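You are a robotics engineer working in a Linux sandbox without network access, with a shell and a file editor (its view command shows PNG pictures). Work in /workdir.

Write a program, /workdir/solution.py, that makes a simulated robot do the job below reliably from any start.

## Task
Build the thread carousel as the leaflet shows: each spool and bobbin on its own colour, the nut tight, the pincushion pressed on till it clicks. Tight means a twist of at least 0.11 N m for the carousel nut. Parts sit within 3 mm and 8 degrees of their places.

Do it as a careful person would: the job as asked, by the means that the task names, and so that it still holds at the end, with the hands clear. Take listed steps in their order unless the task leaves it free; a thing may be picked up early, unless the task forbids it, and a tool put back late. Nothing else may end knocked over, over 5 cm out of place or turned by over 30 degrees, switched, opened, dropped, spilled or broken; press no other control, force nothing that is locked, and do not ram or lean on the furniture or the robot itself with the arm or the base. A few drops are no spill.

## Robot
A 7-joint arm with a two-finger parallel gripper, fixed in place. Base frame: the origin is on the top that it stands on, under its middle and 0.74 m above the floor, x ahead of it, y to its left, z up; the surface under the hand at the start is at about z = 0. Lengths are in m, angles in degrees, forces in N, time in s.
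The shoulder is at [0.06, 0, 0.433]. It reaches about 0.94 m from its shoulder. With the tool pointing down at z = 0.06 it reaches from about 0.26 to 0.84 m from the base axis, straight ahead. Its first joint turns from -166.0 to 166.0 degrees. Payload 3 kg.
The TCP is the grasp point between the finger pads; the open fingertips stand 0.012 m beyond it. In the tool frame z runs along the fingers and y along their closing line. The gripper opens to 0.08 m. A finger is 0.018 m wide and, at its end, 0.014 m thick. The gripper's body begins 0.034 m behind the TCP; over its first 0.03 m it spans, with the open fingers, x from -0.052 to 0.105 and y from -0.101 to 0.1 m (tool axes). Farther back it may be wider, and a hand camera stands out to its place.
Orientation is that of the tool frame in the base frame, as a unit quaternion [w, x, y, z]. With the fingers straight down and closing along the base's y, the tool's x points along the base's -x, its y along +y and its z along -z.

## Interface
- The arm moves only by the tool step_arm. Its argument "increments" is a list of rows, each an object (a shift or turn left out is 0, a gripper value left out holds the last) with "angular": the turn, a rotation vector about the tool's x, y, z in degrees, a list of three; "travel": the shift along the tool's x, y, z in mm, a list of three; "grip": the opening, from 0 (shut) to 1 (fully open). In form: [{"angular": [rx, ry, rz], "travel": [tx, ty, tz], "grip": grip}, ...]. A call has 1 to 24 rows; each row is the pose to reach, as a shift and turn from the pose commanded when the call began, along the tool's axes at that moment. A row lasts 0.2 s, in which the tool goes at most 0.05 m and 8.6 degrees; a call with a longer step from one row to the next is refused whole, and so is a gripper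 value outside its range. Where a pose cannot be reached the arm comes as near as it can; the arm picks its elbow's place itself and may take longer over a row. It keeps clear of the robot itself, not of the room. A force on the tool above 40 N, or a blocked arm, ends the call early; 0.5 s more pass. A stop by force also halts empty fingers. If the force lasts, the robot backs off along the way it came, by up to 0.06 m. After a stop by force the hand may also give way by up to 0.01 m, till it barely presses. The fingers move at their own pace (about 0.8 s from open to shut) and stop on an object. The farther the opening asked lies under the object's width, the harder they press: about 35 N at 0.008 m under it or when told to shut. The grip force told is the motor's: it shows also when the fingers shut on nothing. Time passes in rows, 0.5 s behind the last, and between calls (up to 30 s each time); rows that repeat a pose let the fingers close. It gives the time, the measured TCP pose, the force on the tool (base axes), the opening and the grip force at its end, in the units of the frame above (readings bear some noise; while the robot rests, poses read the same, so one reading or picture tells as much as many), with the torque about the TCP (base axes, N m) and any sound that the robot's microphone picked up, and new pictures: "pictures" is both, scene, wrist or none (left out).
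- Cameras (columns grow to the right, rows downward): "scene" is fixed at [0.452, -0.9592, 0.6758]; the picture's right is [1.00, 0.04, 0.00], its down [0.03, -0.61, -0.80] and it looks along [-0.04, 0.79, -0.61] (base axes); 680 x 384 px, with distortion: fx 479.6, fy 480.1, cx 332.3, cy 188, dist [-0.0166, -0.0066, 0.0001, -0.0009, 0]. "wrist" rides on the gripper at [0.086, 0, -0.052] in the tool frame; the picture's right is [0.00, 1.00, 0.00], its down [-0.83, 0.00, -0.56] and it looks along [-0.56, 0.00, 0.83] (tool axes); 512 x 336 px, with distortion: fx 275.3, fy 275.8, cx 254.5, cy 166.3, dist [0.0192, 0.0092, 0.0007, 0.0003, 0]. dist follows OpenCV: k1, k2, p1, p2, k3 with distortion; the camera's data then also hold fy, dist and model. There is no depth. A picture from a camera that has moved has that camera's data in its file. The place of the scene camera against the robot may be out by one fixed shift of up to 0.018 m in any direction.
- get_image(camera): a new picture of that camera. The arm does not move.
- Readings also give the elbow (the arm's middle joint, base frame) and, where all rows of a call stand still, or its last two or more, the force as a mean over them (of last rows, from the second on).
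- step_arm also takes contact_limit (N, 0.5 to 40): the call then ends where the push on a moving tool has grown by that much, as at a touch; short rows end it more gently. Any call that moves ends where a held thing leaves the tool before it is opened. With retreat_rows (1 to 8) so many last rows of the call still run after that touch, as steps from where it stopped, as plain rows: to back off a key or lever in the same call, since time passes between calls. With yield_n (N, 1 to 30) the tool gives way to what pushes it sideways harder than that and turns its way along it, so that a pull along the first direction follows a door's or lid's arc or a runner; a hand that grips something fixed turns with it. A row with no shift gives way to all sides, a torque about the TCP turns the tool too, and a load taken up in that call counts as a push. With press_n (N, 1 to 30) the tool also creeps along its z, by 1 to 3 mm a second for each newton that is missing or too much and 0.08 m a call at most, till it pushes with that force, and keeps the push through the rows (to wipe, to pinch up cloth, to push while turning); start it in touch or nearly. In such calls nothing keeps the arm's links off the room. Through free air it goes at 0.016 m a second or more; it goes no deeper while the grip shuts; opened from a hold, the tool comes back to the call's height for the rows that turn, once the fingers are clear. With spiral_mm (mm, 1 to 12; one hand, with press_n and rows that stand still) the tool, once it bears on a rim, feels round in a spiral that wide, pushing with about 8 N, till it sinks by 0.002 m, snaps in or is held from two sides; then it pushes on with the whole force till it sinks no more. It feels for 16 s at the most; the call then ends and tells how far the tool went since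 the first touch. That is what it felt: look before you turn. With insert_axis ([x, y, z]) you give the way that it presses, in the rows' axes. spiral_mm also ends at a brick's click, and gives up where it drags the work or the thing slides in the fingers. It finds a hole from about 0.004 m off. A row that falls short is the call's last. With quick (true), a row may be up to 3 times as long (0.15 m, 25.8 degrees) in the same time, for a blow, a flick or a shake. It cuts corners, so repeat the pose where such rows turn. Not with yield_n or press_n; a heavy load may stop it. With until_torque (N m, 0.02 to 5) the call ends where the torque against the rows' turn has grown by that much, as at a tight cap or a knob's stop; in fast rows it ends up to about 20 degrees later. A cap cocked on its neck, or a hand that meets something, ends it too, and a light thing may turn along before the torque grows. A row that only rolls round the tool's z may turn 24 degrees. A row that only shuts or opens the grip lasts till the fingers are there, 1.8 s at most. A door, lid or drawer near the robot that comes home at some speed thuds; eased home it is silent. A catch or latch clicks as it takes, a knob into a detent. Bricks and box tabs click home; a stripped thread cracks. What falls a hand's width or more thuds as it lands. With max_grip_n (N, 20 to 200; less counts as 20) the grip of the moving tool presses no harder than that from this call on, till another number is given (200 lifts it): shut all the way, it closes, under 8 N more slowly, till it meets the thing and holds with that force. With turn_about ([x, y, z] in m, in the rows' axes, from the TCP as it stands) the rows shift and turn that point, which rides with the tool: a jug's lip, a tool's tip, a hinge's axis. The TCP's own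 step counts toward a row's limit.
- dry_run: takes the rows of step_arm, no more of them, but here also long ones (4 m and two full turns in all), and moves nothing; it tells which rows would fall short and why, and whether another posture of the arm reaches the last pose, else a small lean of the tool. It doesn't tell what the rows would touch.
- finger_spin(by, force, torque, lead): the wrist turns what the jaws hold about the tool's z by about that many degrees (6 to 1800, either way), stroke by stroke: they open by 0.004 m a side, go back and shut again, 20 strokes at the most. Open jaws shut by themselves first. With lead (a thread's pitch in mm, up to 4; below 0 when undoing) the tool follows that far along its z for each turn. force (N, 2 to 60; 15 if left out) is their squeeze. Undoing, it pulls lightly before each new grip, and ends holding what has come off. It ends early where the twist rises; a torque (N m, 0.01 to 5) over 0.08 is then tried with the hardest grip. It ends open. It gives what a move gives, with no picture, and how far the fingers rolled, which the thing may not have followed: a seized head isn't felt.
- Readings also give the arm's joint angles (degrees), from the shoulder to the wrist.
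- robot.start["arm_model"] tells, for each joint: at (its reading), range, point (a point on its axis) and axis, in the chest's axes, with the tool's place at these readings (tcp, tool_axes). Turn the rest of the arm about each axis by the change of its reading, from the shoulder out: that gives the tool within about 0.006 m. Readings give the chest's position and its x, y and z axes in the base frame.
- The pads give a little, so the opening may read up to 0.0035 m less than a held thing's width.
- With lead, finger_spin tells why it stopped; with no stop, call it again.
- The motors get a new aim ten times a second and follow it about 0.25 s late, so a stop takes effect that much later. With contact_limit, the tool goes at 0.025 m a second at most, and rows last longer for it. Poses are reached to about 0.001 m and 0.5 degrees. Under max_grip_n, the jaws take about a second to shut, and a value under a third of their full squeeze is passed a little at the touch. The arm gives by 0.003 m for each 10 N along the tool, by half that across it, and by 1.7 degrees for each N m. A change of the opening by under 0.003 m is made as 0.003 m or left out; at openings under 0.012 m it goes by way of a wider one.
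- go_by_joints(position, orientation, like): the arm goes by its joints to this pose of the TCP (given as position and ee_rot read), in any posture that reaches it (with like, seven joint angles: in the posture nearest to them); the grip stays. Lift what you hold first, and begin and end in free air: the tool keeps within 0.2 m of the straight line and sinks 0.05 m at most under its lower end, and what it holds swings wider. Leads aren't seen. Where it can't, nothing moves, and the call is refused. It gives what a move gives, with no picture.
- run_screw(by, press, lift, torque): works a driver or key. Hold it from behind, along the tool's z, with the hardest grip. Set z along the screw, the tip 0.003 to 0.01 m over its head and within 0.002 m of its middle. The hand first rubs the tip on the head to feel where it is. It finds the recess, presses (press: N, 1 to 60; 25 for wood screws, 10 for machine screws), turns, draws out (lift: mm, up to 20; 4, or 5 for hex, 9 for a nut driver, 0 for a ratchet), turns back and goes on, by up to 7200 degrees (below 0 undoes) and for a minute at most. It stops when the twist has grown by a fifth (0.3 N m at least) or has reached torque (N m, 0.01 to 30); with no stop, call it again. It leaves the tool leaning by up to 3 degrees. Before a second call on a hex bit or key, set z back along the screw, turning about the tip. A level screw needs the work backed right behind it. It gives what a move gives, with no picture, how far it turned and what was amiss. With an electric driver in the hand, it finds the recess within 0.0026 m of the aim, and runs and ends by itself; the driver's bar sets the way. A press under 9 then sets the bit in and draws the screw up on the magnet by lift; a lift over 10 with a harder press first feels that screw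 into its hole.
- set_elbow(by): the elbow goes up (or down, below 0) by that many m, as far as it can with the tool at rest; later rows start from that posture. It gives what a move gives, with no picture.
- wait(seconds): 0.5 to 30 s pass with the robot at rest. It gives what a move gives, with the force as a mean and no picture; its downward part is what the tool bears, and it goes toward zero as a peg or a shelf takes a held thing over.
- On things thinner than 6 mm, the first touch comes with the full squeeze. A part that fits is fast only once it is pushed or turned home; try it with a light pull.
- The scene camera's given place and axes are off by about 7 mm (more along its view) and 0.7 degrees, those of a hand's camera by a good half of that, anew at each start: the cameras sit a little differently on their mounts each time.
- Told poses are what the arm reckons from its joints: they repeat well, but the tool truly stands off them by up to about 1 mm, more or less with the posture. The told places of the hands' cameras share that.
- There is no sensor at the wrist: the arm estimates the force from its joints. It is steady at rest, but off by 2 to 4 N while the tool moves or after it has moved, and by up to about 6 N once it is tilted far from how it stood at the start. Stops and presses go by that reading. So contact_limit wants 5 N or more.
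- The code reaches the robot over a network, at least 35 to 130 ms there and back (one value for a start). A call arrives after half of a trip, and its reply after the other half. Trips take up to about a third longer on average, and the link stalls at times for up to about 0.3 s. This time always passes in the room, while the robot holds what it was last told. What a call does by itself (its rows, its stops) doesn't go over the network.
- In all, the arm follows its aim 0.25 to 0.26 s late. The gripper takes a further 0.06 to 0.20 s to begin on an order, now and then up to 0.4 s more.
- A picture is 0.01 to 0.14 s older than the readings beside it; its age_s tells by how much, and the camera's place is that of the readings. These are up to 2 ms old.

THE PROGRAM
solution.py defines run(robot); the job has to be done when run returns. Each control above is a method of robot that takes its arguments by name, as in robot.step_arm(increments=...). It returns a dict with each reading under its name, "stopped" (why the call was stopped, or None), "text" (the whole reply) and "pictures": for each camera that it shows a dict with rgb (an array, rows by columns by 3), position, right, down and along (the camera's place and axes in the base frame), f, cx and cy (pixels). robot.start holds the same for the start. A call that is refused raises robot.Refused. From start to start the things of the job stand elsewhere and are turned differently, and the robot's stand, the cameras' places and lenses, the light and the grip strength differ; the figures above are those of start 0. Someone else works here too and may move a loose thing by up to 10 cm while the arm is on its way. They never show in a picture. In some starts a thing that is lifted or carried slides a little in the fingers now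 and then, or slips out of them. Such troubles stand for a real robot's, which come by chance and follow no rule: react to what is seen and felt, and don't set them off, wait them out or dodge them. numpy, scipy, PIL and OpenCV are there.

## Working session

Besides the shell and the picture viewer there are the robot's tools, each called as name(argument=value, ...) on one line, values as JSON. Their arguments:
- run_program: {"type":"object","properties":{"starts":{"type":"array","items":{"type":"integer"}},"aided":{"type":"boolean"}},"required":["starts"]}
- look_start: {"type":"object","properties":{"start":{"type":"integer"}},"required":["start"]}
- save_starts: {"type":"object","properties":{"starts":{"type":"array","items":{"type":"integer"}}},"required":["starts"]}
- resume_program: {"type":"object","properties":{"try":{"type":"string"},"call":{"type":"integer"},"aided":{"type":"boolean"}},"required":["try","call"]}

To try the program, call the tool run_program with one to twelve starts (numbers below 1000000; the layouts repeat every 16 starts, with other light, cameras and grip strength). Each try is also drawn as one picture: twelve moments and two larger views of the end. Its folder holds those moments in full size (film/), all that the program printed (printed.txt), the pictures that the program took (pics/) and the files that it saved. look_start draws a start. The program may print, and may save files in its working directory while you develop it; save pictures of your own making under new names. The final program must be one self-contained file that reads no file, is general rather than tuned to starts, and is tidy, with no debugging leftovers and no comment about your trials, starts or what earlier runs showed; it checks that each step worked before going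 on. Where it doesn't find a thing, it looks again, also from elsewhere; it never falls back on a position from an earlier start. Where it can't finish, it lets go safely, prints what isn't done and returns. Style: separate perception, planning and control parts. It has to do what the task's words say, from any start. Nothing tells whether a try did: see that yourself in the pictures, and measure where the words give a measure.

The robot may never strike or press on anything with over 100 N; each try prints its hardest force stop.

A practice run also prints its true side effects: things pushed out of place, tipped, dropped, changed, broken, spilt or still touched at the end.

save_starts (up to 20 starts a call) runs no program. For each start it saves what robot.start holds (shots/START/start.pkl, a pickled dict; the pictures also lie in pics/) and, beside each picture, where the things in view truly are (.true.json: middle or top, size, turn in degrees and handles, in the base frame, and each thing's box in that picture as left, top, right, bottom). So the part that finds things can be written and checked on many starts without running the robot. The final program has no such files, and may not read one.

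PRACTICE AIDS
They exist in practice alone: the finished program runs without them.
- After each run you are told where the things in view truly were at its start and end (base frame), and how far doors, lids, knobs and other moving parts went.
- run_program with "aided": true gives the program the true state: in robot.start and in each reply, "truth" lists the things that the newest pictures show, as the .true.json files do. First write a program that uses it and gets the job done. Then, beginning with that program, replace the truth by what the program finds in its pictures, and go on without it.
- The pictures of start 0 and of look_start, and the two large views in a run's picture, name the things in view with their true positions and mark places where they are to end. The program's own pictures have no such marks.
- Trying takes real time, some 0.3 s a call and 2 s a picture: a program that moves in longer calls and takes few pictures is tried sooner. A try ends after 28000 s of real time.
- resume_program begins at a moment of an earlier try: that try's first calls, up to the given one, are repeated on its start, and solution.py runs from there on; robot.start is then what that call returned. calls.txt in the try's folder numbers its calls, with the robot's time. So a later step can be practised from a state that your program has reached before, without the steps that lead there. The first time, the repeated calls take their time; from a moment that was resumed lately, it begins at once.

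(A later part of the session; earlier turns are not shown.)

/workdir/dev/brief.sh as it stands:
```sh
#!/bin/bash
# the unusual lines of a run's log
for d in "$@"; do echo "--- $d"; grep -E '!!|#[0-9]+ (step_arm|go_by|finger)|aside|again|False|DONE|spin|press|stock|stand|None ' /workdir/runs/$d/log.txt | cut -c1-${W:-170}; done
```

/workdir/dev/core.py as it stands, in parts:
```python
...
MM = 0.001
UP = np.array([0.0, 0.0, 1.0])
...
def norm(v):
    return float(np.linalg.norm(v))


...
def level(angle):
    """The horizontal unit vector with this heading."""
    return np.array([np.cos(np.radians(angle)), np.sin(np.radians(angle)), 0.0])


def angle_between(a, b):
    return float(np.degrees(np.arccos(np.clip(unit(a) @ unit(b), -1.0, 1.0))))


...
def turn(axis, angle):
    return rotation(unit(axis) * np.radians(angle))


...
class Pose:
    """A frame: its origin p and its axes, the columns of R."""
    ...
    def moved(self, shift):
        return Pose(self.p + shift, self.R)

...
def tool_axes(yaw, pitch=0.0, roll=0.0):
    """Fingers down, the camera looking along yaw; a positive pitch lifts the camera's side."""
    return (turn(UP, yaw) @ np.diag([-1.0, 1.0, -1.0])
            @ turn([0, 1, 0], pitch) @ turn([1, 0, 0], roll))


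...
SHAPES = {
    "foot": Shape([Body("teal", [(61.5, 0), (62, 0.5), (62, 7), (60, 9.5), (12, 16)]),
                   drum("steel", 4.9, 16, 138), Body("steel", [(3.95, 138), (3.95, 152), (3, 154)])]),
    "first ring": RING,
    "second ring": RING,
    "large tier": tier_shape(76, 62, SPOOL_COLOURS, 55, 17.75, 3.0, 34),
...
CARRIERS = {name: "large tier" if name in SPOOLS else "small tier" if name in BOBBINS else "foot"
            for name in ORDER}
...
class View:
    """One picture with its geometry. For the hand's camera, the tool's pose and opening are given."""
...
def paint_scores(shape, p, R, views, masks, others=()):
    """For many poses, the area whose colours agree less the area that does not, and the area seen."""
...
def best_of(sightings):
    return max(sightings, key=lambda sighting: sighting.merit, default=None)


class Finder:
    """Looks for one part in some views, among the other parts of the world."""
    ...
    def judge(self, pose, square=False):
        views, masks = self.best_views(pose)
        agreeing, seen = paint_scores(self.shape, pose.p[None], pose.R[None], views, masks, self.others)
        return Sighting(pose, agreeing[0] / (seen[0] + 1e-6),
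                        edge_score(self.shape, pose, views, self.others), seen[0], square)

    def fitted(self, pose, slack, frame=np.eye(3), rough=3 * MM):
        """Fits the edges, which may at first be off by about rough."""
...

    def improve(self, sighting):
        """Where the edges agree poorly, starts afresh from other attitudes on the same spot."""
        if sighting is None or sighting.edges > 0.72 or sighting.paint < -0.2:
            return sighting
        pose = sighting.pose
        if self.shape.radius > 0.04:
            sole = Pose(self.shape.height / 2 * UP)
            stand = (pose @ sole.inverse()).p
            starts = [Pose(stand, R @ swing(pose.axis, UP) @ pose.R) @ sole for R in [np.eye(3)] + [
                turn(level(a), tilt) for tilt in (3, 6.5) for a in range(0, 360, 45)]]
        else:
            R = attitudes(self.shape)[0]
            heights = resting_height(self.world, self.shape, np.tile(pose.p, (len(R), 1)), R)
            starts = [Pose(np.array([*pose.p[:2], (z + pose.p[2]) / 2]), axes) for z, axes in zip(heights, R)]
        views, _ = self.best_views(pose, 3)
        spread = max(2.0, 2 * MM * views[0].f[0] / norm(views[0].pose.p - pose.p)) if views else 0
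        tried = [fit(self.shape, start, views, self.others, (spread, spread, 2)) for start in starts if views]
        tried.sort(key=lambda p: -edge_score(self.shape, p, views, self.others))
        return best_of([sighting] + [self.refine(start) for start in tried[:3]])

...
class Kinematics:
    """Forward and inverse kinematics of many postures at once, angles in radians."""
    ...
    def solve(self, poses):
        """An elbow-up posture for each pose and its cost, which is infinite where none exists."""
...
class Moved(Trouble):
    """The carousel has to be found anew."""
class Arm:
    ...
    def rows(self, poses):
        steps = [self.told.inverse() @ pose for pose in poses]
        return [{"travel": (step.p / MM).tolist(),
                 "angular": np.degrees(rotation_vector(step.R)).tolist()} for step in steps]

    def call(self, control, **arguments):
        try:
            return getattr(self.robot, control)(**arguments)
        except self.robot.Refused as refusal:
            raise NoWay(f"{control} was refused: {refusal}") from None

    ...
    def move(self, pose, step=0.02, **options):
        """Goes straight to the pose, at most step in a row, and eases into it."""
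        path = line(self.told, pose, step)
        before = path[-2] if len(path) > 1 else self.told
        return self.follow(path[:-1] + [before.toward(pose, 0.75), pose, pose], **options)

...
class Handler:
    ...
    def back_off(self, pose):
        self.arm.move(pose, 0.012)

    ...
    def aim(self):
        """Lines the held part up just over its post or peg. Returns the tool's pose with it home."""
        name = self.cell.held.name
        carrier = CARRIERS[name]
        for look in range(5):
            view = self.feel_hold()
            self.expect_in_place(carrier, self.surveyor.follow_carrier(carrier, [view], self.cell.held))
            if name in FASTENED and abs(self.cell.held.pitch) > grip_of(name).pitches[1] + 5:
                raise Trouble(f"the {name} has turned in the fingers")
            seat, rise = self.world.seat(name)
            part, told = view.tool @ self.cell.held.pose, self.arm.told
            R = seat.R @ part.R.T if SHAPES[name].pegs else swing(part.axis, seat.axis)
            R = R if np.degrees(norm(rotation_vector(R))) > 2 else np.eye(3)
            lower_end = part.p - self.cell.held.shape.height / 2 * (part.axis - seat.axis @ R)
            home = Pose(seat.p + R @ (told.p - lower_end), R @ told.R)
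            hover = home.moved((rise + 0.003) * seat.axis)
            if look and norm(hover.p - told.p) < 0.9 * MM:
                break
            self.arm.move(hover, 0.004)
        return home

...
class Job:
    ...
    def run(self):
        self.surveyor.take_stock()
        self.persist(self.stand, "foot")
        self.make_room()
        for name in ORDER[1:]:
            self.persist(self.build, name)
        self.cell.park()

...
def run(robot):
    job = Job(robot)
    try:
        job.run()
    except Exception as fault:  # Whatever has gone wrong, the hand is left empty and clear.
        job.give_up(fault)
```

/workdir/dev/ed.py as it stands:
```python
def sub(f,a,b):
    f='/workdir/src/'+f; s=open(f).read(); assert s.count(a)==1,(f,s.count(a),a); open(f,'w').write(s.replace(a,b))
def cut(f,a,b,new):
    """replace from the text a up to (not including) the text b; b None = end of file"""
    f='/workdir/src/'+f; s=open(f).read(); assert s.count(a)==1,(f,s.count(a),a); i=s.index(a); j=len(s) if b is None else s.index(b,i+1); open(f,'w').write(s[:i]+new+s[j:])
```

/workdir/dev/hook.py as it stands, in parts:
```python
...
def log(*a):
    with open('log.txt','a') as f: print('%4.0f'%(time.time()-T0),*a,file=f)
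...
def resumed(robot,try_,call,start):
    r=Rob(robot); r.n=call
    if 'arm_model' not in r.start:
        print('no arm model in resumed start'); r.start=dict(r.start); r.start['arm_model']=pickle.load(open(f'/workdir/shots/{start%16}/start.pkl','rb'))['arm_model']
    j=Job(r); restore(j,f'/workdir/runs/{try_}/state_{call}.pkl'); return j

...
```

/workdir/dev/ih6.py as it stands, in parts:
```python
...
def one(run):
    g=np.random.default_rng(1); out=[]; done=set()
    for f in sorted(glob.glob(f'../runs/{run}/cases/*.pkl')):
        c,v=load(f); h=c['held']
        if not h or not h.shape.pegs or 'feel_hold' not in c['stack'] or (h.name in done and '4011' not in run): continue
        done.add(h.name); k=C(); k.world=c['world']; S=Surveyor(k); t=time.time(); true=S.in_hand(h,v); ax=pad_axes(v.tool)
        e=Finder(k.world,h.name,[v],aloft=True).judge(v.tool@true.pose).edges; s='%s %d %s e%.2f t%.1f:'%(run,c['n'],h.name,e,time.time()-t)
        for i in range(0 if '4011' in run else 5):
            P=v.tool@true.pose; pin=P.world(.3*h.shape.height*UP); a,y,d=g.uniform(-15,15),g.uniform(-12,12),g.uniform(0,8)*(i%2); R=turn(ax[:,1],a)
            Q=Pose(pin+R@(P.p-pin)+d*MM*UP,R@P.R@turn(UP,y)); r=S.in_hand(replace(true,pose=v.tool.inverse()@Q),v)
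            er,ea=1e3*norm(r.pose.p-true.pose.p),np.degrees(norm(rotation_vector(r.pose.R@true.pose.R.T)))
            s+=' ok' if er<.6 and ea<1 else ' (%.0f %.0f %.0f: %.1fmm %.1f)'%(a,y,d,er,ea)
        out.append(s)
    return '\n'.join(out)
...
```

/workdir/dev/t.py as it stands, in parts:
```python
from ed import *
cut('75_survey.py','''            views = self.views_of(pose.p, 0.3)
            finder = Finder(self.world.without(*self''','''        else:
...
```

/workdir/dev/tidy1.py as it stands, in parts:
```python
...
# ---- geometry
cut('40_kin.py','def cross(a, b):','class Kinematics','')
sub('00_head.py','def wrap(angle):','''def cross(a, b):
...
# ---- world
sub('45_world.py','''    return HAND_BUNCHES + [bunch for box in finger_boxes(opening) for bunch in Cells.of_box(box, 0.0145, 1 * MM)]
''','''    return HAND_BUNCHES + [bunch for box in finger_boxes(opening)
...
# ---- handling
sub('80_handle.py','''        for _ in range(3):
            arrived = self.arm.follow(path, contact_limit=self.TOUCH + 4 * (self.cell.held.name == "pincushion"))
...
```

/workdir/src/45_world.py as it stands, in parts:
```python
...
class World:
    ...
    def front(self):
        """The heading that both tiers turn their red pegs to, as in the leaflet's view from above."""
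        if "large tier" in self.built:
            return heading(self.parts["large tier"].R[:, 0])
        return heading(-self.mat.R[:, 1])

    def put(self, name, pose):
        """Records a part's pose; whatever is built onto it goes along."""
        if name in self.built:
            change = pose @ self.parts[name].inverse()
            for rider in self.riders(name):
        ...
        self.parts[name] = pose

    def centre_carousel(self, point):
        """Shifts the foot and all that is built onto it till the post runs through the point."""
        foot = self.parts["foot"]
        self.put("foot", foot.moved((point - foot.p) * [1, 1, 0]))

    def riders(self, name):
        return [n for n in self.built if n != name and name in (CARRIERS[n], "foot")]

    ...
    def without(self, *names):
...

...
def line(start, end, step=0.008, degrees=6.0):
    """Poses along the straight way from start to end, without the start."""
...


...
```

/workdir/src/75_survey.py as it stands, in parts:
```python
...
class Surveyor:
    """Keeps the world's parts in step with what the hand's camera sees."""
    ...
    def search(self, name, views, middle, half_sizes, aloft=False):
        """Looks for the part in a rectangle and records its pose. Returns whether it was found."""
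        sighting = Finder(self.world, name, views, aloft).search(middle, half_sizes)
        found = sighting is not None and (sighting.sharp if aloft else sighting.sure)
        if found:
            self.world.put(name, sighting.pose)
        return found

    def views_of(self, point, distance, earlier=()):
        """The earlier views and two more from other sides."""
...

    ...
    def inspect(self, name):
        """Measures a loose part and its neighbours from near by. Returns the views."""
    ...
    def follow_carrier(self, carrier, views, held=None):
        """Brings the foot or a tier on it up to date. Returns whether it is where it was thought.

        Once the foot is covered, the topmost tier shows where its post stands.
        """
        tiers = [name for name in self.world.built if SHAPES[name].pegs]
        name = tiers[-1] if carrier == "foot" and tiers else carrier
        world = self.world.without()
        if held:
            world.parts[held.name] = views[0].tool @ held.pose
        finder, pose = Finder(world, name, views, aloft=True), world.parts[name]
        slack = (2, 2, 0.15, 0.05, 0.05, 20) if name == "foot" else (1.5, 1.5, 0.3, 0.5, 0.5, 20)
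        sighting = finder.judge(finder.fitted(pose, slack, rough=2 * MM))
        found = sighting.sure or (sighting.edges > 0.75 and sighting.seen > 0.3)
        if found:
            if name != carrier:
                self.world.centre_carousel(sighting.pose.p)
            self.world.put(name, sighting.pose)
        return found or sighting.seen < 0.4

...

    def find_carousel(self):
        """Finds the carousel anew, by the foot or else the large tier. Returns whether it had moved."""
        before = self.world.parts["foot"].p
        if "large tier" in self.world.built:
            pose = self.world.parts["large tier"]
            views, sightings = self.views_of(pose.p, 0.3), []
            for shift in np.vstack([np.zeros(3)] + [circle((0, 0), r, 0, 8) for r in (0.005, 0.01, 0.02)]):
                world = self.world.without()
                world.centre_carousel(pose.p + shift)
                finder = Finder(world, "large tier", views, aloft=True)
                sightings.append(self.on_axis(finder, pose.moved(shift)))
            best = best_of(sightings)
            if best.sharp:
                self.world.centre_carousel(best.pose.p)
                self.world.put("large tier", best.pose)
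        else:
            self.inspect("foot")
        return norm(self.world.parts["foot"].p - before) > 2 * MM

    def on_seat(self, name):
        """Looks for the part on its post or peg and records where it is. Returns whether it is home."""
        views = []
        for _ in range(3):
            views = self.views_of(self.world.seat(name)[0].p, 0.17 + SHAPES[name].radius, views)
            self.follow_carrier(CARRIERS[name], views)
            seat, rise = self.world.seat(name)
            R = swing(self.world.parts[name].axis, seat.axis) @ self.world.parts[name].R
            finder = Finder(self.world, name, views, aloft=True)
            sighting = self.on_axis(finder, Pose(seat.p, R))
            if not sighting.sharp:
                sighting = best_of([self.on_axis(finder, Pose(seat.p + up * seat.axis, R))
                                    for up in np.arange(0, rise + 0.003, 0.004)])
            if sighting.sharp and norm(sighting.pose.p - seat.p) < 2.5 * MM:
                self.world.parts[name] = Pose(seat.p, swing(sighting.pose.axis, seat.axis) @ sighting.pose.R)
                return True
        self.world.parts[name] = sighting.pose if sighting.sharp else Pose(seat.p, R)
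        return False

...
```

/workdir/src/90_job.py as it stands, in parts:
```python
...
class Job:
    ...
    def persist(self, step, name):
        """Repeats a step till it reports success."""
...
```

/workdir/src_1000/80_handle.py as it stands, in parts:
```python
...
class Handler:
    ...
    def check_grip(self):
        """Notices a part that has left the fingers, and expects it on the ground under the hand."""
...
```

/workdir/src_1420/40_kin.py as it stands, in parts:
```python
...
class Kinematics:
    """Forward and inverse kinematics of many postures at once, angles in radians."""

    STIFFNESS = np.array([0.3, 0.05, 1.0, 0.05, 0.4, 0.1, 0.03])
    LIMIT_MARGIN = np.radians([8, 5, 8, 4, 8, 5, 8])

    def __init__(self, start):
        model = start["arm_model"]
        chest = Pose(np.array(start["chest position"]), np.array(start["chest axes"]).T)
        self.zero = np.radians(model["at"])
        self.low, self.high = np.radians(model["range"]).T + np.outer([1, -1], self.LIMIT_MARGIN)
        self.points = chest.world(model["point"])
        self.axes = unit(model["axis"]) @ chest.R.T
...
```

```bash
cd /workdir/dev; export OMP_NUM_THREADS=1 OPENBLAS_NUM_THREADS=1; python3 - <<'E'
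from ed import *
sub('45_world.py','''    def riders(self, name):''','''    def topmost(self):
        """The highest tier on the carousel, or else the foot."""
        return [name for name in self.built if name == "foot" or SHAPES[name].pegs][-1]

    def riders(self, name):''')
sub('45_world.py','''    def centre_carousel(self, point):
        """Shifts the foot and all that is built onto it till the post runs through the point."""
        foot = self.parts["foot"]
        self.put("foot", foot.moved((point - foot.p) * [1, 1, 0]))
''','''    def put_with_carousel(self, name, pose):
        """Records the pose of a part on the post, shifting the whole carousel so that it stays centred."""
        foot = self.parts["foot"]
        self.put("foot", foot.moved((pose.p - foot.p) * [1, 1, 0]))
        self.put(name, pose)
''')
sub('75_survey.py','''        tiers = [name for name in self.world.built if SHAPES[name].pegs]
        name = tiers[-1] if carrier == "foot" and tiers else carrier
''','''        name = self.world.topmost() if carrier == "foot" else carrier
''')
sub('75_survey.py','''        if found:
            if name != carrier:
                self.world.centre_carousel(sighting.pose.p)
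            self.world.put(name, sighting.pose)
        return found or''','''        if found:
            (self.world.put if name == carrier else self.world.put_with_carousel)(name, sighting.pose)
        return found or''')
cut('75_survey.py','    def find_carousel(self):','    def on_seat(','''    def find_carousel(self):
        """Finds the carousel anew, by its topmost tier or else the foot. Returns whether it had moved."""
        name = self.world.topmost()
        before = self.world.parts[name]
        if name == "foot":
            self.inspect(name)
            return norm(self.world.parts[name].p - before.p) > 2 * MM
        views, sightings = self.views_of(before.p, 0.32), []
        bare = Finder(self.world.without(*self.world.built), name, views, aloft=True)
        for pose in [before] + bare.level_guesses(before, 0.12, 8):
            for rough in (8 * MM, 4 * MM, 2 * MM):
                world = self.world.without()
                world.put_with_carousel(name, pose)
                finder = Finder(world, name, views, aloft=True)
                pose = finder.fitted(pose, (8, 8, 0.3, 0.3, 0.3, 20), rough=rough)
            sightings.append(finder.judge(pose))
        best = best_of(sightings)
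        if not best.sure or best.edges < 0.65:
            raise Moved("the carousel cannot be made out")
        self.world.put_with_carousel(name, best.pose)
        return norm(best.pose.p - before.p) > 2 * MM or angle_between(best.pose.R[:, 0], before.R[:, 0]) > 3

''')
sub('75_survey.py','''            self.follow_carrier(CARRIERS[name], views)
''','''            if not self.follow_carrier(CARRIERS[name], views):
                with suppress(Moved):
                    self.find_carousel()
''')
sub('35_find.py','''    def improve(self, sighting):''','''    def level_guesses(self, pose, span, count):
        """The poses whose colours agree best among all level shifts and turns of this one."""
        x, y = np.meshgrid(*[np.arange(-span, span + MM, 0.01)] * 2)
        p = pose.p + np.column_stack([x.ravel(), y.ravel(), np.zeros(x.size)])
        found = []
        for R in (turn(UP, angle) @ pose.R for angle in range(0, 360, 12)):
            scores = paint_scores(self.shape, p, np.tile(R, (len(p), 1, 1)), self.views, self.masks)[0]
            found.append((scores.max(), Pose(p[scores.argmax()], R)))
        return [guess for _, guess in sorted(found, key=lambda pair: -pair[0])[:count]]

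    def improve(self, sighting):''')
sub('80_handle.py','''            self.arm.move(hover, 0.004)
        return home''','''            if not self.arm.move(hover, 0.004, contact_limit=self.TOUCH + 4):
                self.back_off(told)
                raise Moved(f"the {name} met something over the {carrier}")
        return home''')
E
../build.sh; grep -n centre_carousel ../src/*; cat > fc.py <<'E'
from core import *
import pickle,glob,sys,time
from multiprocessing import Pool
def load(f):
    c=pickle.load(open(f,'rb')); p=dict(c['pic']); p['rgb']=cv2.imdecode(p['rgb'],1); return c,View(p,c['cam'],c['pose'],c['opening'])
class C: pass
def one(run):
    g=np.random.default_rng(int(run[-4:])); out=[]
    cs=[load(f) for f in sorted(glob.glob(f'../runs/{run}/cases/*.pkl')) if 'on_seat' in pickle.load(open(f,'rb'))['stack']]
    for k in (4,10,16,20,26,28):
        c,v=cs[k]; W=c['world']
        if 'large tier' not in W.built: continue
        n=W.topmost(); p0=W.parts[n]; d=level(g.uniform(0,360))*g.uniform(0,.1); a=g.uniform(-180,180)
        W.put_with_carousel(n,Pose(p0.p+d,turn(UP,a)@p0.R))
        o=C(); o.world=W; S=Surveyor(o); S.views_of=lambda *a:[v,cs[k+1][1]]; t=time.time()
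        try: r=S.find_carousel()
        except Moved: r='LOST'
        out.append('%d:%.0fmm %s left %.1f %.0fdeg t%.0f'%(len(W.built),1e3*norm(d),r,1e3*norm(W.parts[n].p-p0.p),angle_between(W.parts[n].R[:,0],p0.R[:,0]),time.time()-t))
    return run+' | '.join(out)
for r in Pool(2).imap(one,sys.argv[1:]): print(r,flush=True)
E
timeout 550 python3 fc.py 047_start600{0,1,2,3,4,5,6,7}
```

```text
047_start60003:98mm True left 0.5 1deg t4 | 6:31mm True left 0.8 1deg t4 | 9:35mm True left 0.6 60deg t4 | 11:33mm True left 0.4 1deg t5 | 14:16mm True left 1.3 1deg t4 | 15:16mm True left 0.6 0deg t4
047_start60013:77mm True left 0.8 1deg t4 | 6:66mm True left 0.4 0deg t4 | 9:78mm True left 0.7 0deg t4 | 11:85mm True left 0.4 0deg t4 | 14:83mm True left 0.9 1deg t4 | 15:22mm True left 0.9 0deg t4
047_start60023:41mm True left 0.6 0deg t4 | 6:82mm True left 0.6 0deg t4 | 9:81mm True left 0.5 0deg t4 | 11:45mm True left 0.4 1deg t4 | 14:53mm True left 0.3 0deg t4 | 15:76mm True left 0.2 0deg t4
047_start60033:59mm True left 0.5 0deg t4 | 6:91mm True left 0.5 0deg t4 | 9:36mm True left 0.6 0deg t4 | 11:23mm True left 0.5 1deg t4 | 14:98mm True left 0.6 0deg t4 | 15:75mm True left 0.4 0deg t2
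047_start60043:24mm True left 0.3 0deg t4 | 6:11mm True left 0.7 0deg t4 | 9:19mm True left 0.2 0deg t4 | 11:59mm True left 0.4 0deg t5 | 14:17mm True left 0.6 0deg t5 | 15:38mm True left 0.3 0deg t4
047_start60053:9mm True left 0.7 0deg t4 | 6:84mm True left 1.3 0deg t4 | 9:84mm True left 0.9 60deg t5 | 11:32mm True left 1.2 0deg t5 | 14:68mm True left 1.0 0deg t5 | 15:90mm True left 0.4 0deg t2
047_start60063:98mm True left 0.3 1deg t4 | 6:11mm True left 0.4 0deg t5 | 9:12mm True left 0.2 60deg t5 | 11:19mm True left 0.4 0deg t5 | 14:64mm True left 0.7 0deg t5 | 15:67mm True left 0.2 0deg t3
047_start60073:38mm True left 0.6 1deg t5 | 6:36mm True left 0.2 0deg t5 | 9:20mm True left 0.8 0deg t5 | 11:9mm True left 1.1 0deg t5 | 14:29mm True left 0.1 0deg t5 | 15:82mm True left 0.6 0deg t3
```

```bash
cd /workdir/dev; python3 - <<'E'
from ed import *
sub('80_handle.py','''            if not self.arm.move(hover, 0.004, contact_limit=self.TOUCH + 4):
                self.back_off(told)
''','''            self.arm.move(hover, 0.004, contact_limit=self.TOUCH + 4)
            if self.arm.reading["stopped"]:
                self.back_off(told)
                self.cell.check_grip()
''')
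E
../build.sh; cd ..; awk 'length>110' src/*.py; cat > solution.py <<'E'
import sys; sys.path.insert(0,'/workdir/dev')
from hook import *
def run(robot):
    j=resumed(robot,'047_start6008',65,6008); a=j.cell.arm; w=j.world
    p=w.parts['green bobbin'].p
    Kinematics.LIMIT_MARGIN=np.radians([1,0,1,0,1,0,1]); K2=Kinematics(pickle.load(open('/workdir/shots/6008/start.pkl','rb')))
    for pitch in (36,32,28,24,20,16):
        goal=Pose(p+.004*UP,tool_axes(-170,pitch)); q,c=K2.solve([goal])
        log('pitch',pitch,np.degrees(q[0]).round(),c, a.call('dry_run',increments=a.rows(line(a.told,goal,.05,10)[:23]+[goal]))['text'][:250])
    j.persist(j.move_aside,'green bobbin')
    j.surveyor.inspect('green bobbin')
E
```

```text
(no output)
```

resume_program(try="047_start6008", call=65)

```text
start 6008: the program ran to its end; ended at 247 s after 33 calls; force stops 0; side effects: none; picture: runs/049_start6008/film.png
truly, at the start (base frame, m): carousel foot middle [0.525, 0.252, 0.085], turned -1.0 degrees; bearing ring middle [0.243, 0.185, 0.012], turned 5.0 degrees; bearing ring middle [0.515, 0.132, 0.012], turned 136.0 degrees; large tier middle [0.696, 0.315, 0.039], turned -1.0 degrees; cotton spool middle [0.585, 0.082, 0.014], turned -6.0 degrees; cotton spool middle [0.289, 0.099, 0.014], turned 179.0 degrees; cotton spool middle [0.328, 0.235, 0.029], turned -102.0 degrees; cotton spool middle [0.417, 0.226, 0.029], turned -179.0 degrees; cotton spool middle [0.328, 0.35, 0.029], turned 149.0 degrees; cotton spool middle [0.23, 0.312, 0.029], turned -74.0 degrees; small tier middle [0.422, 0.359, 0.026], turned -1.0 degrees; machine bobbin middle [0.824, 0.196, 0.014], turned 179.0 degrees; machine bobbin middle [0.652, 0.204, 0.014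], turned -151.0 degrees; machine bobbin middle [0.885, 0.157, 0.006], turned 16.0 degrees; machine bobbin middle [0.702, 0.11, 0.01], turned -157.0 degrees; button dish middle [0.525, 0.401, 0.014], turned -73.0 degrees
truly, at the end (base frame, m): carousel foot middle [0.525, 0.252, 0.085], turned -1.0 degrees; bearing ring middle [0.243, 0.185, 0.012], turned 5.0 degrees; bearing ring middle [0.515, 0.132, 0.012], turned 136.0 degrees; large tier middle [0.696, 0.315, 0.039], turned -1.0 degrees; cotton spool middle [0.585, 0.082, 0.014], turned -6.0 degrees; cotton spool middle [0.289, 0.099, 0.014], turned 179.0 degrees; cotton spool middle [0.328, 0.235, 0.029], turned -102.0 degrees; cotton spool middle [0.417, 0.226, 0.029], turned -179.0 degrees; cotton spool middle [0.328, 0.35, 0.029], turned 149.0 degrees; cotton spool middle [0.23, 0.312, 0.029], turned -74.0 degrees; small tier middle [0.422, 0.359, 0.026], turned -1.0 degrees; machine bobbin middle [0.824, 0.196, 0.014], turned 179.0 degrees; machine bobbin middle [0.652, 0.204, 0.014], turned -151.0 degrees; machine bobbin middle [0.262, 0.369, 0.014], turned -87.0 degrees; machine bobbin middle [0.351, 0.289, 0.014], turned 76.0 degrees; button dish middle [0.525, 0.401, 0.014], turned -73.0 degrees
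```

```bash
cd /workdir; cut -c1-330 runs/049_start6008/log.txt; ls -d runs/048*
```

```text
  47 pitch 36 [  11.   95.   -1.   38.   -1.   12. -178.] [0.67659281] every row is in reach
  47 pitch 32 [  11.   96.   -0.   33.   -0.   19. -178.] [0.97973216] every row is in reach
  47 pitch 28 [  11.   99.   -0.    7.   -0.   36. -179.] [inf] every row is in reach
  48 pitch 24 [  11.   83.   -0.   52.   -0.   20. -179.] [inf] would fall short: row 15, 16, 17, 18 (row 15: the arm is stretched; short by 0.003 m and 2.0 degrees; no clear posture reaches the last pose from here)
  48 pitch 20 [  11.   99.   -0.   14.   -0.   43. -179.] [inf] would fall short: row 12, 13, 14, 15, 16, 17, 18 (row 12: the arm is stretched; short by 0.003 m and 2.0 degrees; no clear posture reaches the last pose from here)
  49 pitch 16 [  11.   84.   -0.   47.   -0.   33. -179.] [inf] would fall short: row 10, 11, 12, 13, 14, 15, 16, 17, 18 (row 10: the arm is stretched; short by 0.007 m and 10.0 degrees; no clear posture reaches the last pose from here)
  49 == aside green bobbin #71
  53  inspect green bobbin [884.4 156.9   5.9] tilt 0 err -
 132  pick psi 32  c2.2(y-171 p32 r-4 o34)
 140  confirm [-0.3 -0.1  0. ] - #80
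 155  in hand [-7.6  0.3 12.5] told [ 0.  -0.  -0.2] d [-1.   0.1  1.6] psi 32.0 y -0.0 p0.94 e0.66 s2.6 o19.4 err - #91
 158  let go at [262.1 371.2  12.7] F [0.3, -0.4, 1.4] #92
 162  inspect green bobbin [262.2 369.4  13.9] tilt 0 err -ls: cannot access 'runs/048*': No such file or directory
```

```bash
cd /workdir/dev; python3 - <<'E'
from ed import *
sub('40_kin.py','np.radians([8, 5, 8, 4, 8, 5, 8])','np.radians([8, 3, 8, 4, 8, 5, 8])')
E
../build.sh; cd ..; cp dev/stub.py solution.py; cp -r src src_1630
```

```text
(no output)
```

run_program(starts=[6011,6008,6012,6013,6014,6015])

```text
start 6011: the program ran to its end; ended at 1360 s after 608 calls; force stops 0; side effects: none; picture: runs/050_start6011/film.png
truly, at the start (base frame, m): carousel foot middle [0.1, 0.309, 0.083], turned -83.0 degrees; bearing ring middle [0.244, 0.352, 0.012], turned -117.0 degrees; bearing ring middle [0.238, 0.503, 0.012], turned 175.0 degrees; large tier middle [0.318, 0.17, 0.039], turned -90.0 degrees; cotton spool middle [0.197, 0.559, 0.029], turned -134.0 degrees; cotton spool middle [0.258, 0.453, 0.029], turned 167.0 degrees; cotton spool middle [0.109, 0.441, 0.021], turned -107.0 degrees; cotton spool middle [0.09, 0.513, 0.014], turned -83.0 degrees; cotton spool middle [0.388, 0.641, 0.029], turned 16.0 degrees; cotton spool middle [0.305, 0.64, 0.029], turned 176.0 degrees; small tier middle [0.358, 0.445, 0.026], turned -90.0 degrees; machine bobbin middle [0.433, 0.166, 0.01], turned 62.0 degrees; machine bobbin middle [0.44, 0.059, 0.01], turned 96.0 degrees; machine bobbin middle [0.234, 0.068, 0.014], turned 96.0 degrees; machine bobbin middle [0.259, 0.315, 0.014], turned -82.0 degrees; button dish middle [0.373, 0.325, 0.014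], turned -90.0 degrees
truly, at the end (base frame, m): large tier middle [0.197, 0.381, 0.062], turned -94.0 degrees; cotton spool middle [0.251, 0.377, 0.06], turned -8.0 degrees; cotton spool middle [0.142, 0.385, 0.06], turned 143.0 degrees; cotton spool middle [0.173, 0.43, 0.06], turned 175.0 degrees; cotton spool middle [0.221, 0.331, 0.06], turned -18.0 degrees; cotton spool middle [0.227, 0.426, 0.06], turned -8.0 degrees; cotton spool middle [0.166, 0.335, 0.06], turned -38.0 degrees; small tier middle [0.197, 0.381, 0.119], turned -94.0 degrees; machine bobbin middle [0.2, 0.418, 0.115], turned -49.0 degrees; machine bobbin middle [0.161, 0.384, 0.115], turned 117.0 degrees; machine bobbin middle [0.232, 0.379, 0.115], turned 81.0 degrees; machine bobbin middle [0.194, 0.346, 0.115], turned -99.0 degrees; button dish middle [0.197, 0.381, 0.143], turned 86.0 degrees; carousel nut middle [0.196, 0.381, 0.166], turned -3.0 degrees; round pincushion middle [0.196, 0.381, 0.19], turned -135.0 degrees; carousel project board middle [0.273, 0.34, 0.012], turned -90.0 degrees

start 6008: the program ran to its end; ended at 1342 s after 605 calls; force stops 0; side effects: none; picture: runs/050_start6008/film.png
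truly, at the start (base frame, m): carousel foot middle [0.525, 0.252, 0.085], turned -1.0 degrees; bearing ring middle [0.243, 0.185, 0.012], turned 5.0 degrees; bearing ring middle [0.515, 0.132, 0.012], turned 136.0 degrees; large tier middle [0.696, 0.315, 0.039], turned -1.0 degrees; cotton spool middle [0.585, 0.082, 0.014], turned -6.0 degrees; cotton spool middle [0.289, 0.099, 0.014], turned 179.0 degrees; cotton spool middle [0.328, 0.235, 0.029], turned -102.0 degrees; cotton spool middle [0.417, 0.226, 0.029], turned -179.0 degrees; cotton spool middle [0.328, 0.35, 0.029], turned 149.0 degrees; cotton spool middle [0.23, 0.312, 0.029], turned -74.0 degrees; small tier middle [0.422, 0.359, 0.026], turned -1.0 degrees; machine bobbin middle [0.824, 0.196, 0.014], turned 179.0 degrees; machine bobbin middle [0.652, 0.204, 0.014], turned -151.0 degrees; machine bobbin middle [0.885, 0.157, 0.006], turned 16.0 degrees; machine bobbin middle [0.702, 0.11, 0.01], turned -157.0 degrees; button dish middle [0.525, 0.401, 0.014], turned -73.0 degrees
truly, at the end (base frame, m): large tier middle [0.526, 0.252, 0.063], turned -3.0 degrees; cotton spool middle [0.529, 0.306, 0.061], turned 51.0 degrees; cotton spool middle [0.522, 0.197, 0.061], turned -78.0 degrees; cotton spool middle [0.477, 0.227, 0.061], turned -75.0 degrees; cotton spool middle [0.575, 0.276, 0.061], turned -163.0 degrees; cotton spool middle [0.48, 0.282, 0.061], turned 145.0 degrees; cotton spool middle [0.571, 0.221, 0.061], turned 103.0 degrees; small tier middle [0.526, 0.252, 0.12], turned -2.0 degrees; machine bobbin middle [0.49, 0.253, 0.116], turned 128.0 degrees; machine bobbin middle [0.525, 0.216, 0.116], turned -152.0 degrees; machine bobbin middle [0.527, 0.288, 0.116], turned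 30.0 degrees; machine bobbin middle [0.562, 0.251, 0.116], turned -87.0 degrees; button dish middle [0.526, 0.252, 0.144], turned 37.0 degrees; carousel nut middle [0.526, 0.252, 0.166], turned 83.0 degrees; round pincushion middle [0.526, 0.252, 0.191], turned 122.0 degrees; carousel project board middle [0.526, 0.272, 0.013], turned -1.0 degrees

start 6012: the program ran to its end; ended at 1344 s after 601 calls; force stops 0; side effects: none; picture: runs/050_start6012/film.png
truly, at the start (base frame, m): carousel foot middle [0.455, 0.181, 0.085], turned 22.0 degrees; bearing ring middle [0.279, 0.108, 0.008], turned 172.0 degrees; bearing ring middle [0.332, 0.253, 0.012], turned 101.0 degrees; large tier middle [0.63, 0.318, 0.039], turned 0.0 degrees; cotton spool middle [0.323, 0.166, 0.029], turned 24.0 degrees; cotton spool middle [0.165, 0.195, 0.029], turned 69.0 degrees; cotton spool middle [0.251, 0.227, 0.029], turned -133.0 degrees; cotton spool middle [0.214, 0.084, 0.014], turned 170.0 degrees; cotton spool middle [0.227, 0.282, 0.029], turned 81.0 degrees; cotton spool middle [0.273, 0.405, 0.029], turned -177.0 degrees; small tier middle [0.366, 0.39, 0.026], turned -91.0 degrees; machine bobbin middle [0.734, 0.32, 0.014], turned 130.0 degrees; machine bobbin middle [0.79, 0.408, 0.014], turned 141.0 degrees; machine bobbin middle [0.819, 0.153, 0.01], turned -146.0 degrees; machine bobbin middle [0.73, 0.273, 0.014], turned -171.0 degrees; button dish middle [0.475, 0.373, 0.014], turned 0.0 degrees
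truly, at the end (base frame, m): large tier middle [0.456, 0.181, 0.063], turned 1.0 degrees; cotton spool middle [0.455, 0.235, 0.061], turned 114.0 degrees; cotton spool middle [0.457, 0.125, 0.061], turned 40.0 degrees; cotton spool middle [0.409, 0.153, 0.061], turned 58.0 degrees; cotton spool middle [0.503, 0.209, 0.061], turned -163.0 degrees; cotton spool middle [0.408, 0.207, 0.061], turned -9.0 degrees; cotton spool middle [0.504, 0.153, 0.061], turned 144.0 degrees; small tier middle [0.456, 0.18, 0.12], turned 0.0 degrees; machine bobbin middle [0.42, 0.18, 0.116], turned 0.0 degrees; machine bobbin middle [0.456, 0.145, 0.116], turned -120.0 degrees; machine bobbin middle [0.456, 0.216, 0.116], turned 112.0 degrees; machine bobbin middle [0.492, 0.18, 0.116], turned -90.0 degrees; button dish middle [0.456, 0.18, 0.144], turned 51.0 degrees; carousel nut middle [0.456, 0.181, 0.166], turned -24.0 degrees; round pincushion middle [0.456, 0.181, 0.191], turned -52.0 degrees; carousel project board middle [0.46, 0.273, 0.013], turned 0.0 degrees

start 6013: the program ran to its end; ended at 1654 s after 797 calls; force stops 1, the hardest at 40 N; side effects: none; picture: runs/050_start6013/film.png
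truly, at the start (base frame, m): carousel foot middle [0.51, 0.203, 0.085], turned 0.0 degrees; bearing ring middle [0.338, 0.084, 0.012], turned -164.0 degrees; bearing ring middle [0.497, 0.088, 0.012], turned -66.0 degrees; large tier middle [0.68, 0.268, 0.039], turned 0.0 degrees; cotton spool middle [0.437, 0.058, 0.021], turned -105.0 degrees; cotton spool middle [0.222, 0.11, 0.029], turned -103.0 degrees; cotton spool middle [0.573, 0.103, 0.029], turned -43.0 degrees; cotton spool middle [0.396, 0.169, 0.029], turned 111.0 degrees; cotton spool middle [0.325, 0.259, 0.029], turned 0.0 degrees; cotton spool middle [0.237, 0.307, 0.029], turned -122.0 degrees; small tier middle [0.405, 0.308, 0.026], turned 0.0 degrees; machine bobbin middle [0.673, 0.39, 0.01], turned -174.0 degrees; machine bobbin middle [0.769, 0.06, 0.006], turned -147.0 degrees; machine bobbin middle [0.565, 0.349, 0.014], turned -147.0 degrees; machine bobbin middle [0.73, 0.089, 0.014], turned -13.0 degrees; button dish middle [0.525, 0.323, 0.014], turned 0.0 degrees
truly, at the end (base frame, m): large tier middle [0.51, 0.203, 0.063], turned 0.0 degrees; cotton spool middle [0.51, 0.258, 0.061], turned -96.0 degrees; cotton spool middle [0.51, 0.148, 0.061], turned -173.0 degrees; cotton spool middle [0.463, 0.176, 0.061], turned 6.0 degrees; cotton spool middle [0.558, 0.231, 0.061], turned 129.0 degrees; cotton spool middle [0.462, 0.231, 0.061], turned 1.0 degrees; cotton spool middle [0.558, 0.176, 0.061], turned 39.0 degrees; small tier middle [0.51, 0.203, 0.12], turned 2.0 degrees; machine bobbin middle [0.475, 0.202, 0.116], turned 45.0 degrees; machine bobbin middle [0.512, 0.167, 0.116], turned 24.0 degrees; machine bobbin middle [0.51, 0.239, 0.116], turned -95.0 degrees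; machine bobbin middle [0.547, 0.204, 0.116], turned -111.0 degrees; button dish middle [0.51, 0.203, 0.144], turned -90.0 degrees; carousel nut middle [0.51, 0.203, 0.166], turned 18.0 degrees; round pincushion middle [0.51, 0.203, 0.191], turned 104.0 degrees; carousel project board middle [0.51, 0.223, 0.013], turned 0.0 degrees

start 6014: the program ran to its end; ended at 1321 s after 599 calls; force stops 0; side effects: none; picture: runs/050_start6014/film.png
truly, at the start (base frame, m): carousel foot middle [0.487, 0.262, 0.085], turned 0.0 degrees; bearing ring middle [0.23, 0.147, 0.012], turned -25.0 degrees; bearing ring middle [0.291, 0.239, 0.012], turned -155.0 degrees; large tier middle [0.657, 0.327, 0.039], turned 0.0 degrees; cotton spool middle [0.577, 0.167, 0.029], turned -28.0 degrees; cotton spool middle [0.449, 0.161, 0.029], turned 86.0 degrees; cotton spool middle [0.344, 0.114, 0.021], turned -38.0 degrees; cotton spool middle [0.212, 0.211, 0.029], turned 179.0 degrees; cotton spool middle [0.349, 0.272, 0.029], turned 74.0 degrees; cotton spool middle [0.24, 0.38, 0.029], turned -149.0 degrees; small tier middle [0.382, 0.367, 0.026], turned 0.0 degrees; machine bobbin middle [0.272, 0.118, 0.01], turned 0.0 degrees; machine bobbin middle [0.686, 0.218, 0.014], turned -112.0 degrees; machine bobbin middle [0.764, 0.237, 0.014], turned 144.0 degrees; machine bobbin middle [0.817, 0.192, 0.018], turned 57.0 degrees; button dish middle [0.502, 0.382, 0.014], turned 0.0 degrees
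truly, at the end (base frame, m): large tier middle [0.487, 0.262, 0.063], turned -3.0 degrees; cotton spool middle [0.49, 0.318, 0.061], turned -45.0 degrees; cotton spool middle [0.484, 0.208, 0.061], turned -47.0 degrees; cotton spool middle [0.438, 0.237, 0.061], turned 150.0 degrees; cotton spool middle [0.535, 0.287, 0.061], turned -164.0 degrees; cotton spool middle [0.441, 0.292, 0.061], turned 112.0 degrees; cotton spool middle [0.533, 0.233, 0.061], turned 99.0 degrees; small tier middle [0.487, 0.262, 0.12], turned -3.0 degrees; machine bobbin middle [0.451, 0.264, 0.116], turned 16.0 degrees; machine bobbin middle [0.485, 0.226, 0.116], turned -135.0 degrees; machine bobbin middle [0.488, 0.297, 0.116], turned 10.0 degrees; machine bobbin middle [0.522, 0.26, 0.116], turned -109.0 degrees; button dish middle [0.487, 0.262, 0.144], turned -93.0 degrees; carousel nut middle [0.487, 0.262, 0.166], turned 97.0 degrees; round pincushion middle [0.487, 0.262, 0.191], turned -91.0 degrees; carousel project board middle [0.487, 0.282, 0.013], turned 0.0 degrees

start 6015: the program ran to its end; ended at 1301 s after 581 calls; force stops 0; side effects: none; picture: runs/050_start6015/film.png
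truly, at the start (base frame, m): carousel foot middle [0.452, 0.156, 0.085], turned 88.0 degrees; bearing ring middle [0.309, 0.2, 0.012], turned -99.0 degrees; bearing ring middle [0.553, 0.199, 0.012], turned 126.0 degrees; large tier middle [0.63, 0.318, 0.039], turned 0.0 degrees; cotton spool middle [0.267, 0.086, 0.014], turned -1.0 degrees; cotton spool middle [0.253, 0.182, 0.029], turned 55.0 degrees; cotton spool middle [0.25, 0.248, 0.029], turned -60.0 degrees; cotton spool middle [0.217, 0.409, 0.029], turned 118.0 degrees; cotton spool middle [0.133, 0.353, 0.029], turned -73.0 degrees; small tier middle [0.355, 0.358, 0.026], turned 0.0 degrees; machine bobbin middle [0.516, 0.324, 0.014], turned 48.0 degrees; machine bobbin middle [0.804, 0.283, 0.014], turned -145.0 degrees; machine bobbin middle [0.686, 0.196, 0.014], turned -120.0 degrees; machine bobbin middle [0.743, 0.297, 0.014], turned 31.0 degrees; button dish middle [0.475, 0.373, 0.014], turned 0.0 degrees; carousel nut middle [0.502, 0.436, 0.016], turned -17.0 degrees
truly, at the end (base frame, m): large tier middle [0.43, 0.254, 0.062], turned -4.0 degrees; cotton spool middle [0.434, 0.308, 0.06], turned -39.0 degrees; cotton spool middle [0.427, 0.199, 0.06], turned 168.0 degrees; cotton spool middle [0.38, 0.23, 0.06], turned -148.0 degrees; cotton spool middle [0.479, 0.278, 0.06], turned -63.0 degrees; cotton spool middle [0.384, 0.284, 0.06], turned -116.0 degrees; cotton spool middle [0.476, 0.223, 0.06], turned -77.0 degrees; small tier middle [0.43, 0.254, 0.119], turned -3.0 degrees; machine bobbin middle [0.395, 0.256, 0.115], turned -168.0 degrees; machine bobbin middle [0.428, 0.217, 0.115], turned -68.0 degrees; machine bobbin middle [0.432, 0.289, 0.115], turned -144.0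 degrees; machine bobbin middle [0.466, 0.251, 0.115], turned 53.0 degrees; button dish middle [0.43, 0.254, 0.143], turned -34.0 degrees; carousel nut middle [0.43, 0.254, 0.166], turned -74.0 degrees; round pincushion middle [0.43, 0.254, 0.19], turned 159.0 degrees; carousel project board middle [0.46, 0.273, 0.012], turned 0.0 degrees
```

```bash
cd /workdir; W=150 dev/brief.sh 050_start60{11,08,12,13,14,15} | grep -vE ' spin | press|finger_spin|stock|stand|heard: (snap|thud)|DONE' | uniq | cut -c1-150 | head -70
```

```text
--- 050_start6011
 109 == aside second ring #33
 135 == aside foot #56
 476    #336 step_arm stopped: stopped in row 6: the held thing left the tool; the commanded pose is now the measured one heard: None F [-0.4, 0.0, -3
 476 !! second ring: the second ring slipped out of the fingers
--- 050_start6008
 100  find again second ring #33
 103  found again second ring [515.2 132.   12. ]
 111 == aside yellow bobbin #37
 155 == aside green bobbin #59
 321  find again red bobbin #120
 324  found again red bobbin [651.5 204.1  13.9]
 757 == aside nut #524
--- 050_start6012
 128    #45 step_arm stopped: stopped in row 4: the held thing left the tool; the commanded pose is now the measured one heard: None F [-0.4, -0.5, -0
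 128 !! first ring: the first ring slipped out of the fingers
 288 == aside yellow spool #174
 318    #188 step_arm stopped: stopped in row 17: the held thing left the tool; the commanded pose is now the measured one heard: None F [-0.9, -0.8, 
 470  confirm None None #318
 470 !! second ring: the second ring has moved
 553  find again blue bobbin #386
 557  found again blue bobbin [734.1 319.9  13.8]
 992 == aside pincushion #557
--- 050_start6013
  98  find again first ring #33
 102  found again first ring [497.5  87.6  12. ]
 288    #169 step_arm stopped: stopped in row 5: the held thing left the tool; the commanded pose is now the measured one heard: None F [0.8, -0.1, -0
 288 !! yellow spool: the yellow spool slipped out of the fingers
 596 == aside blue bobbin #423
 667 == aside nut #499
 828    #562 step_arm stopped: stopped in row 3: the force on the tool passed its limit at 40 N (the readings are from after the stop); the c heard: N
 835 !! nut: the nut met something over the foot
 926 !! nut: the nut met something over the foot
1077 !! nut: there is nothing between the fingers to turn
1081  find again nut #668
1109  found again nut [ 356.9 -131.6   17.6]
1404 == aside pincushion #752
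--- 050_start6014
 267    #166 step_arm stopped: stopped in row 5: the held thing left the tool; the commanded pose is now the measured one heard: None F [-0.4, -0.5, 0
 267 !! yellow spool: the yellow spool slipped out of the fingers
 541 == aside blue bobbin #417
 626 == aside nut #495
 949 == aside pincushion #553
--- 050_start6015
  93 == aside foot #33
 115 == aside red spool #52
 121  find again red spool #56
 126  found again red spool [156.8  74.5  21. ]
```

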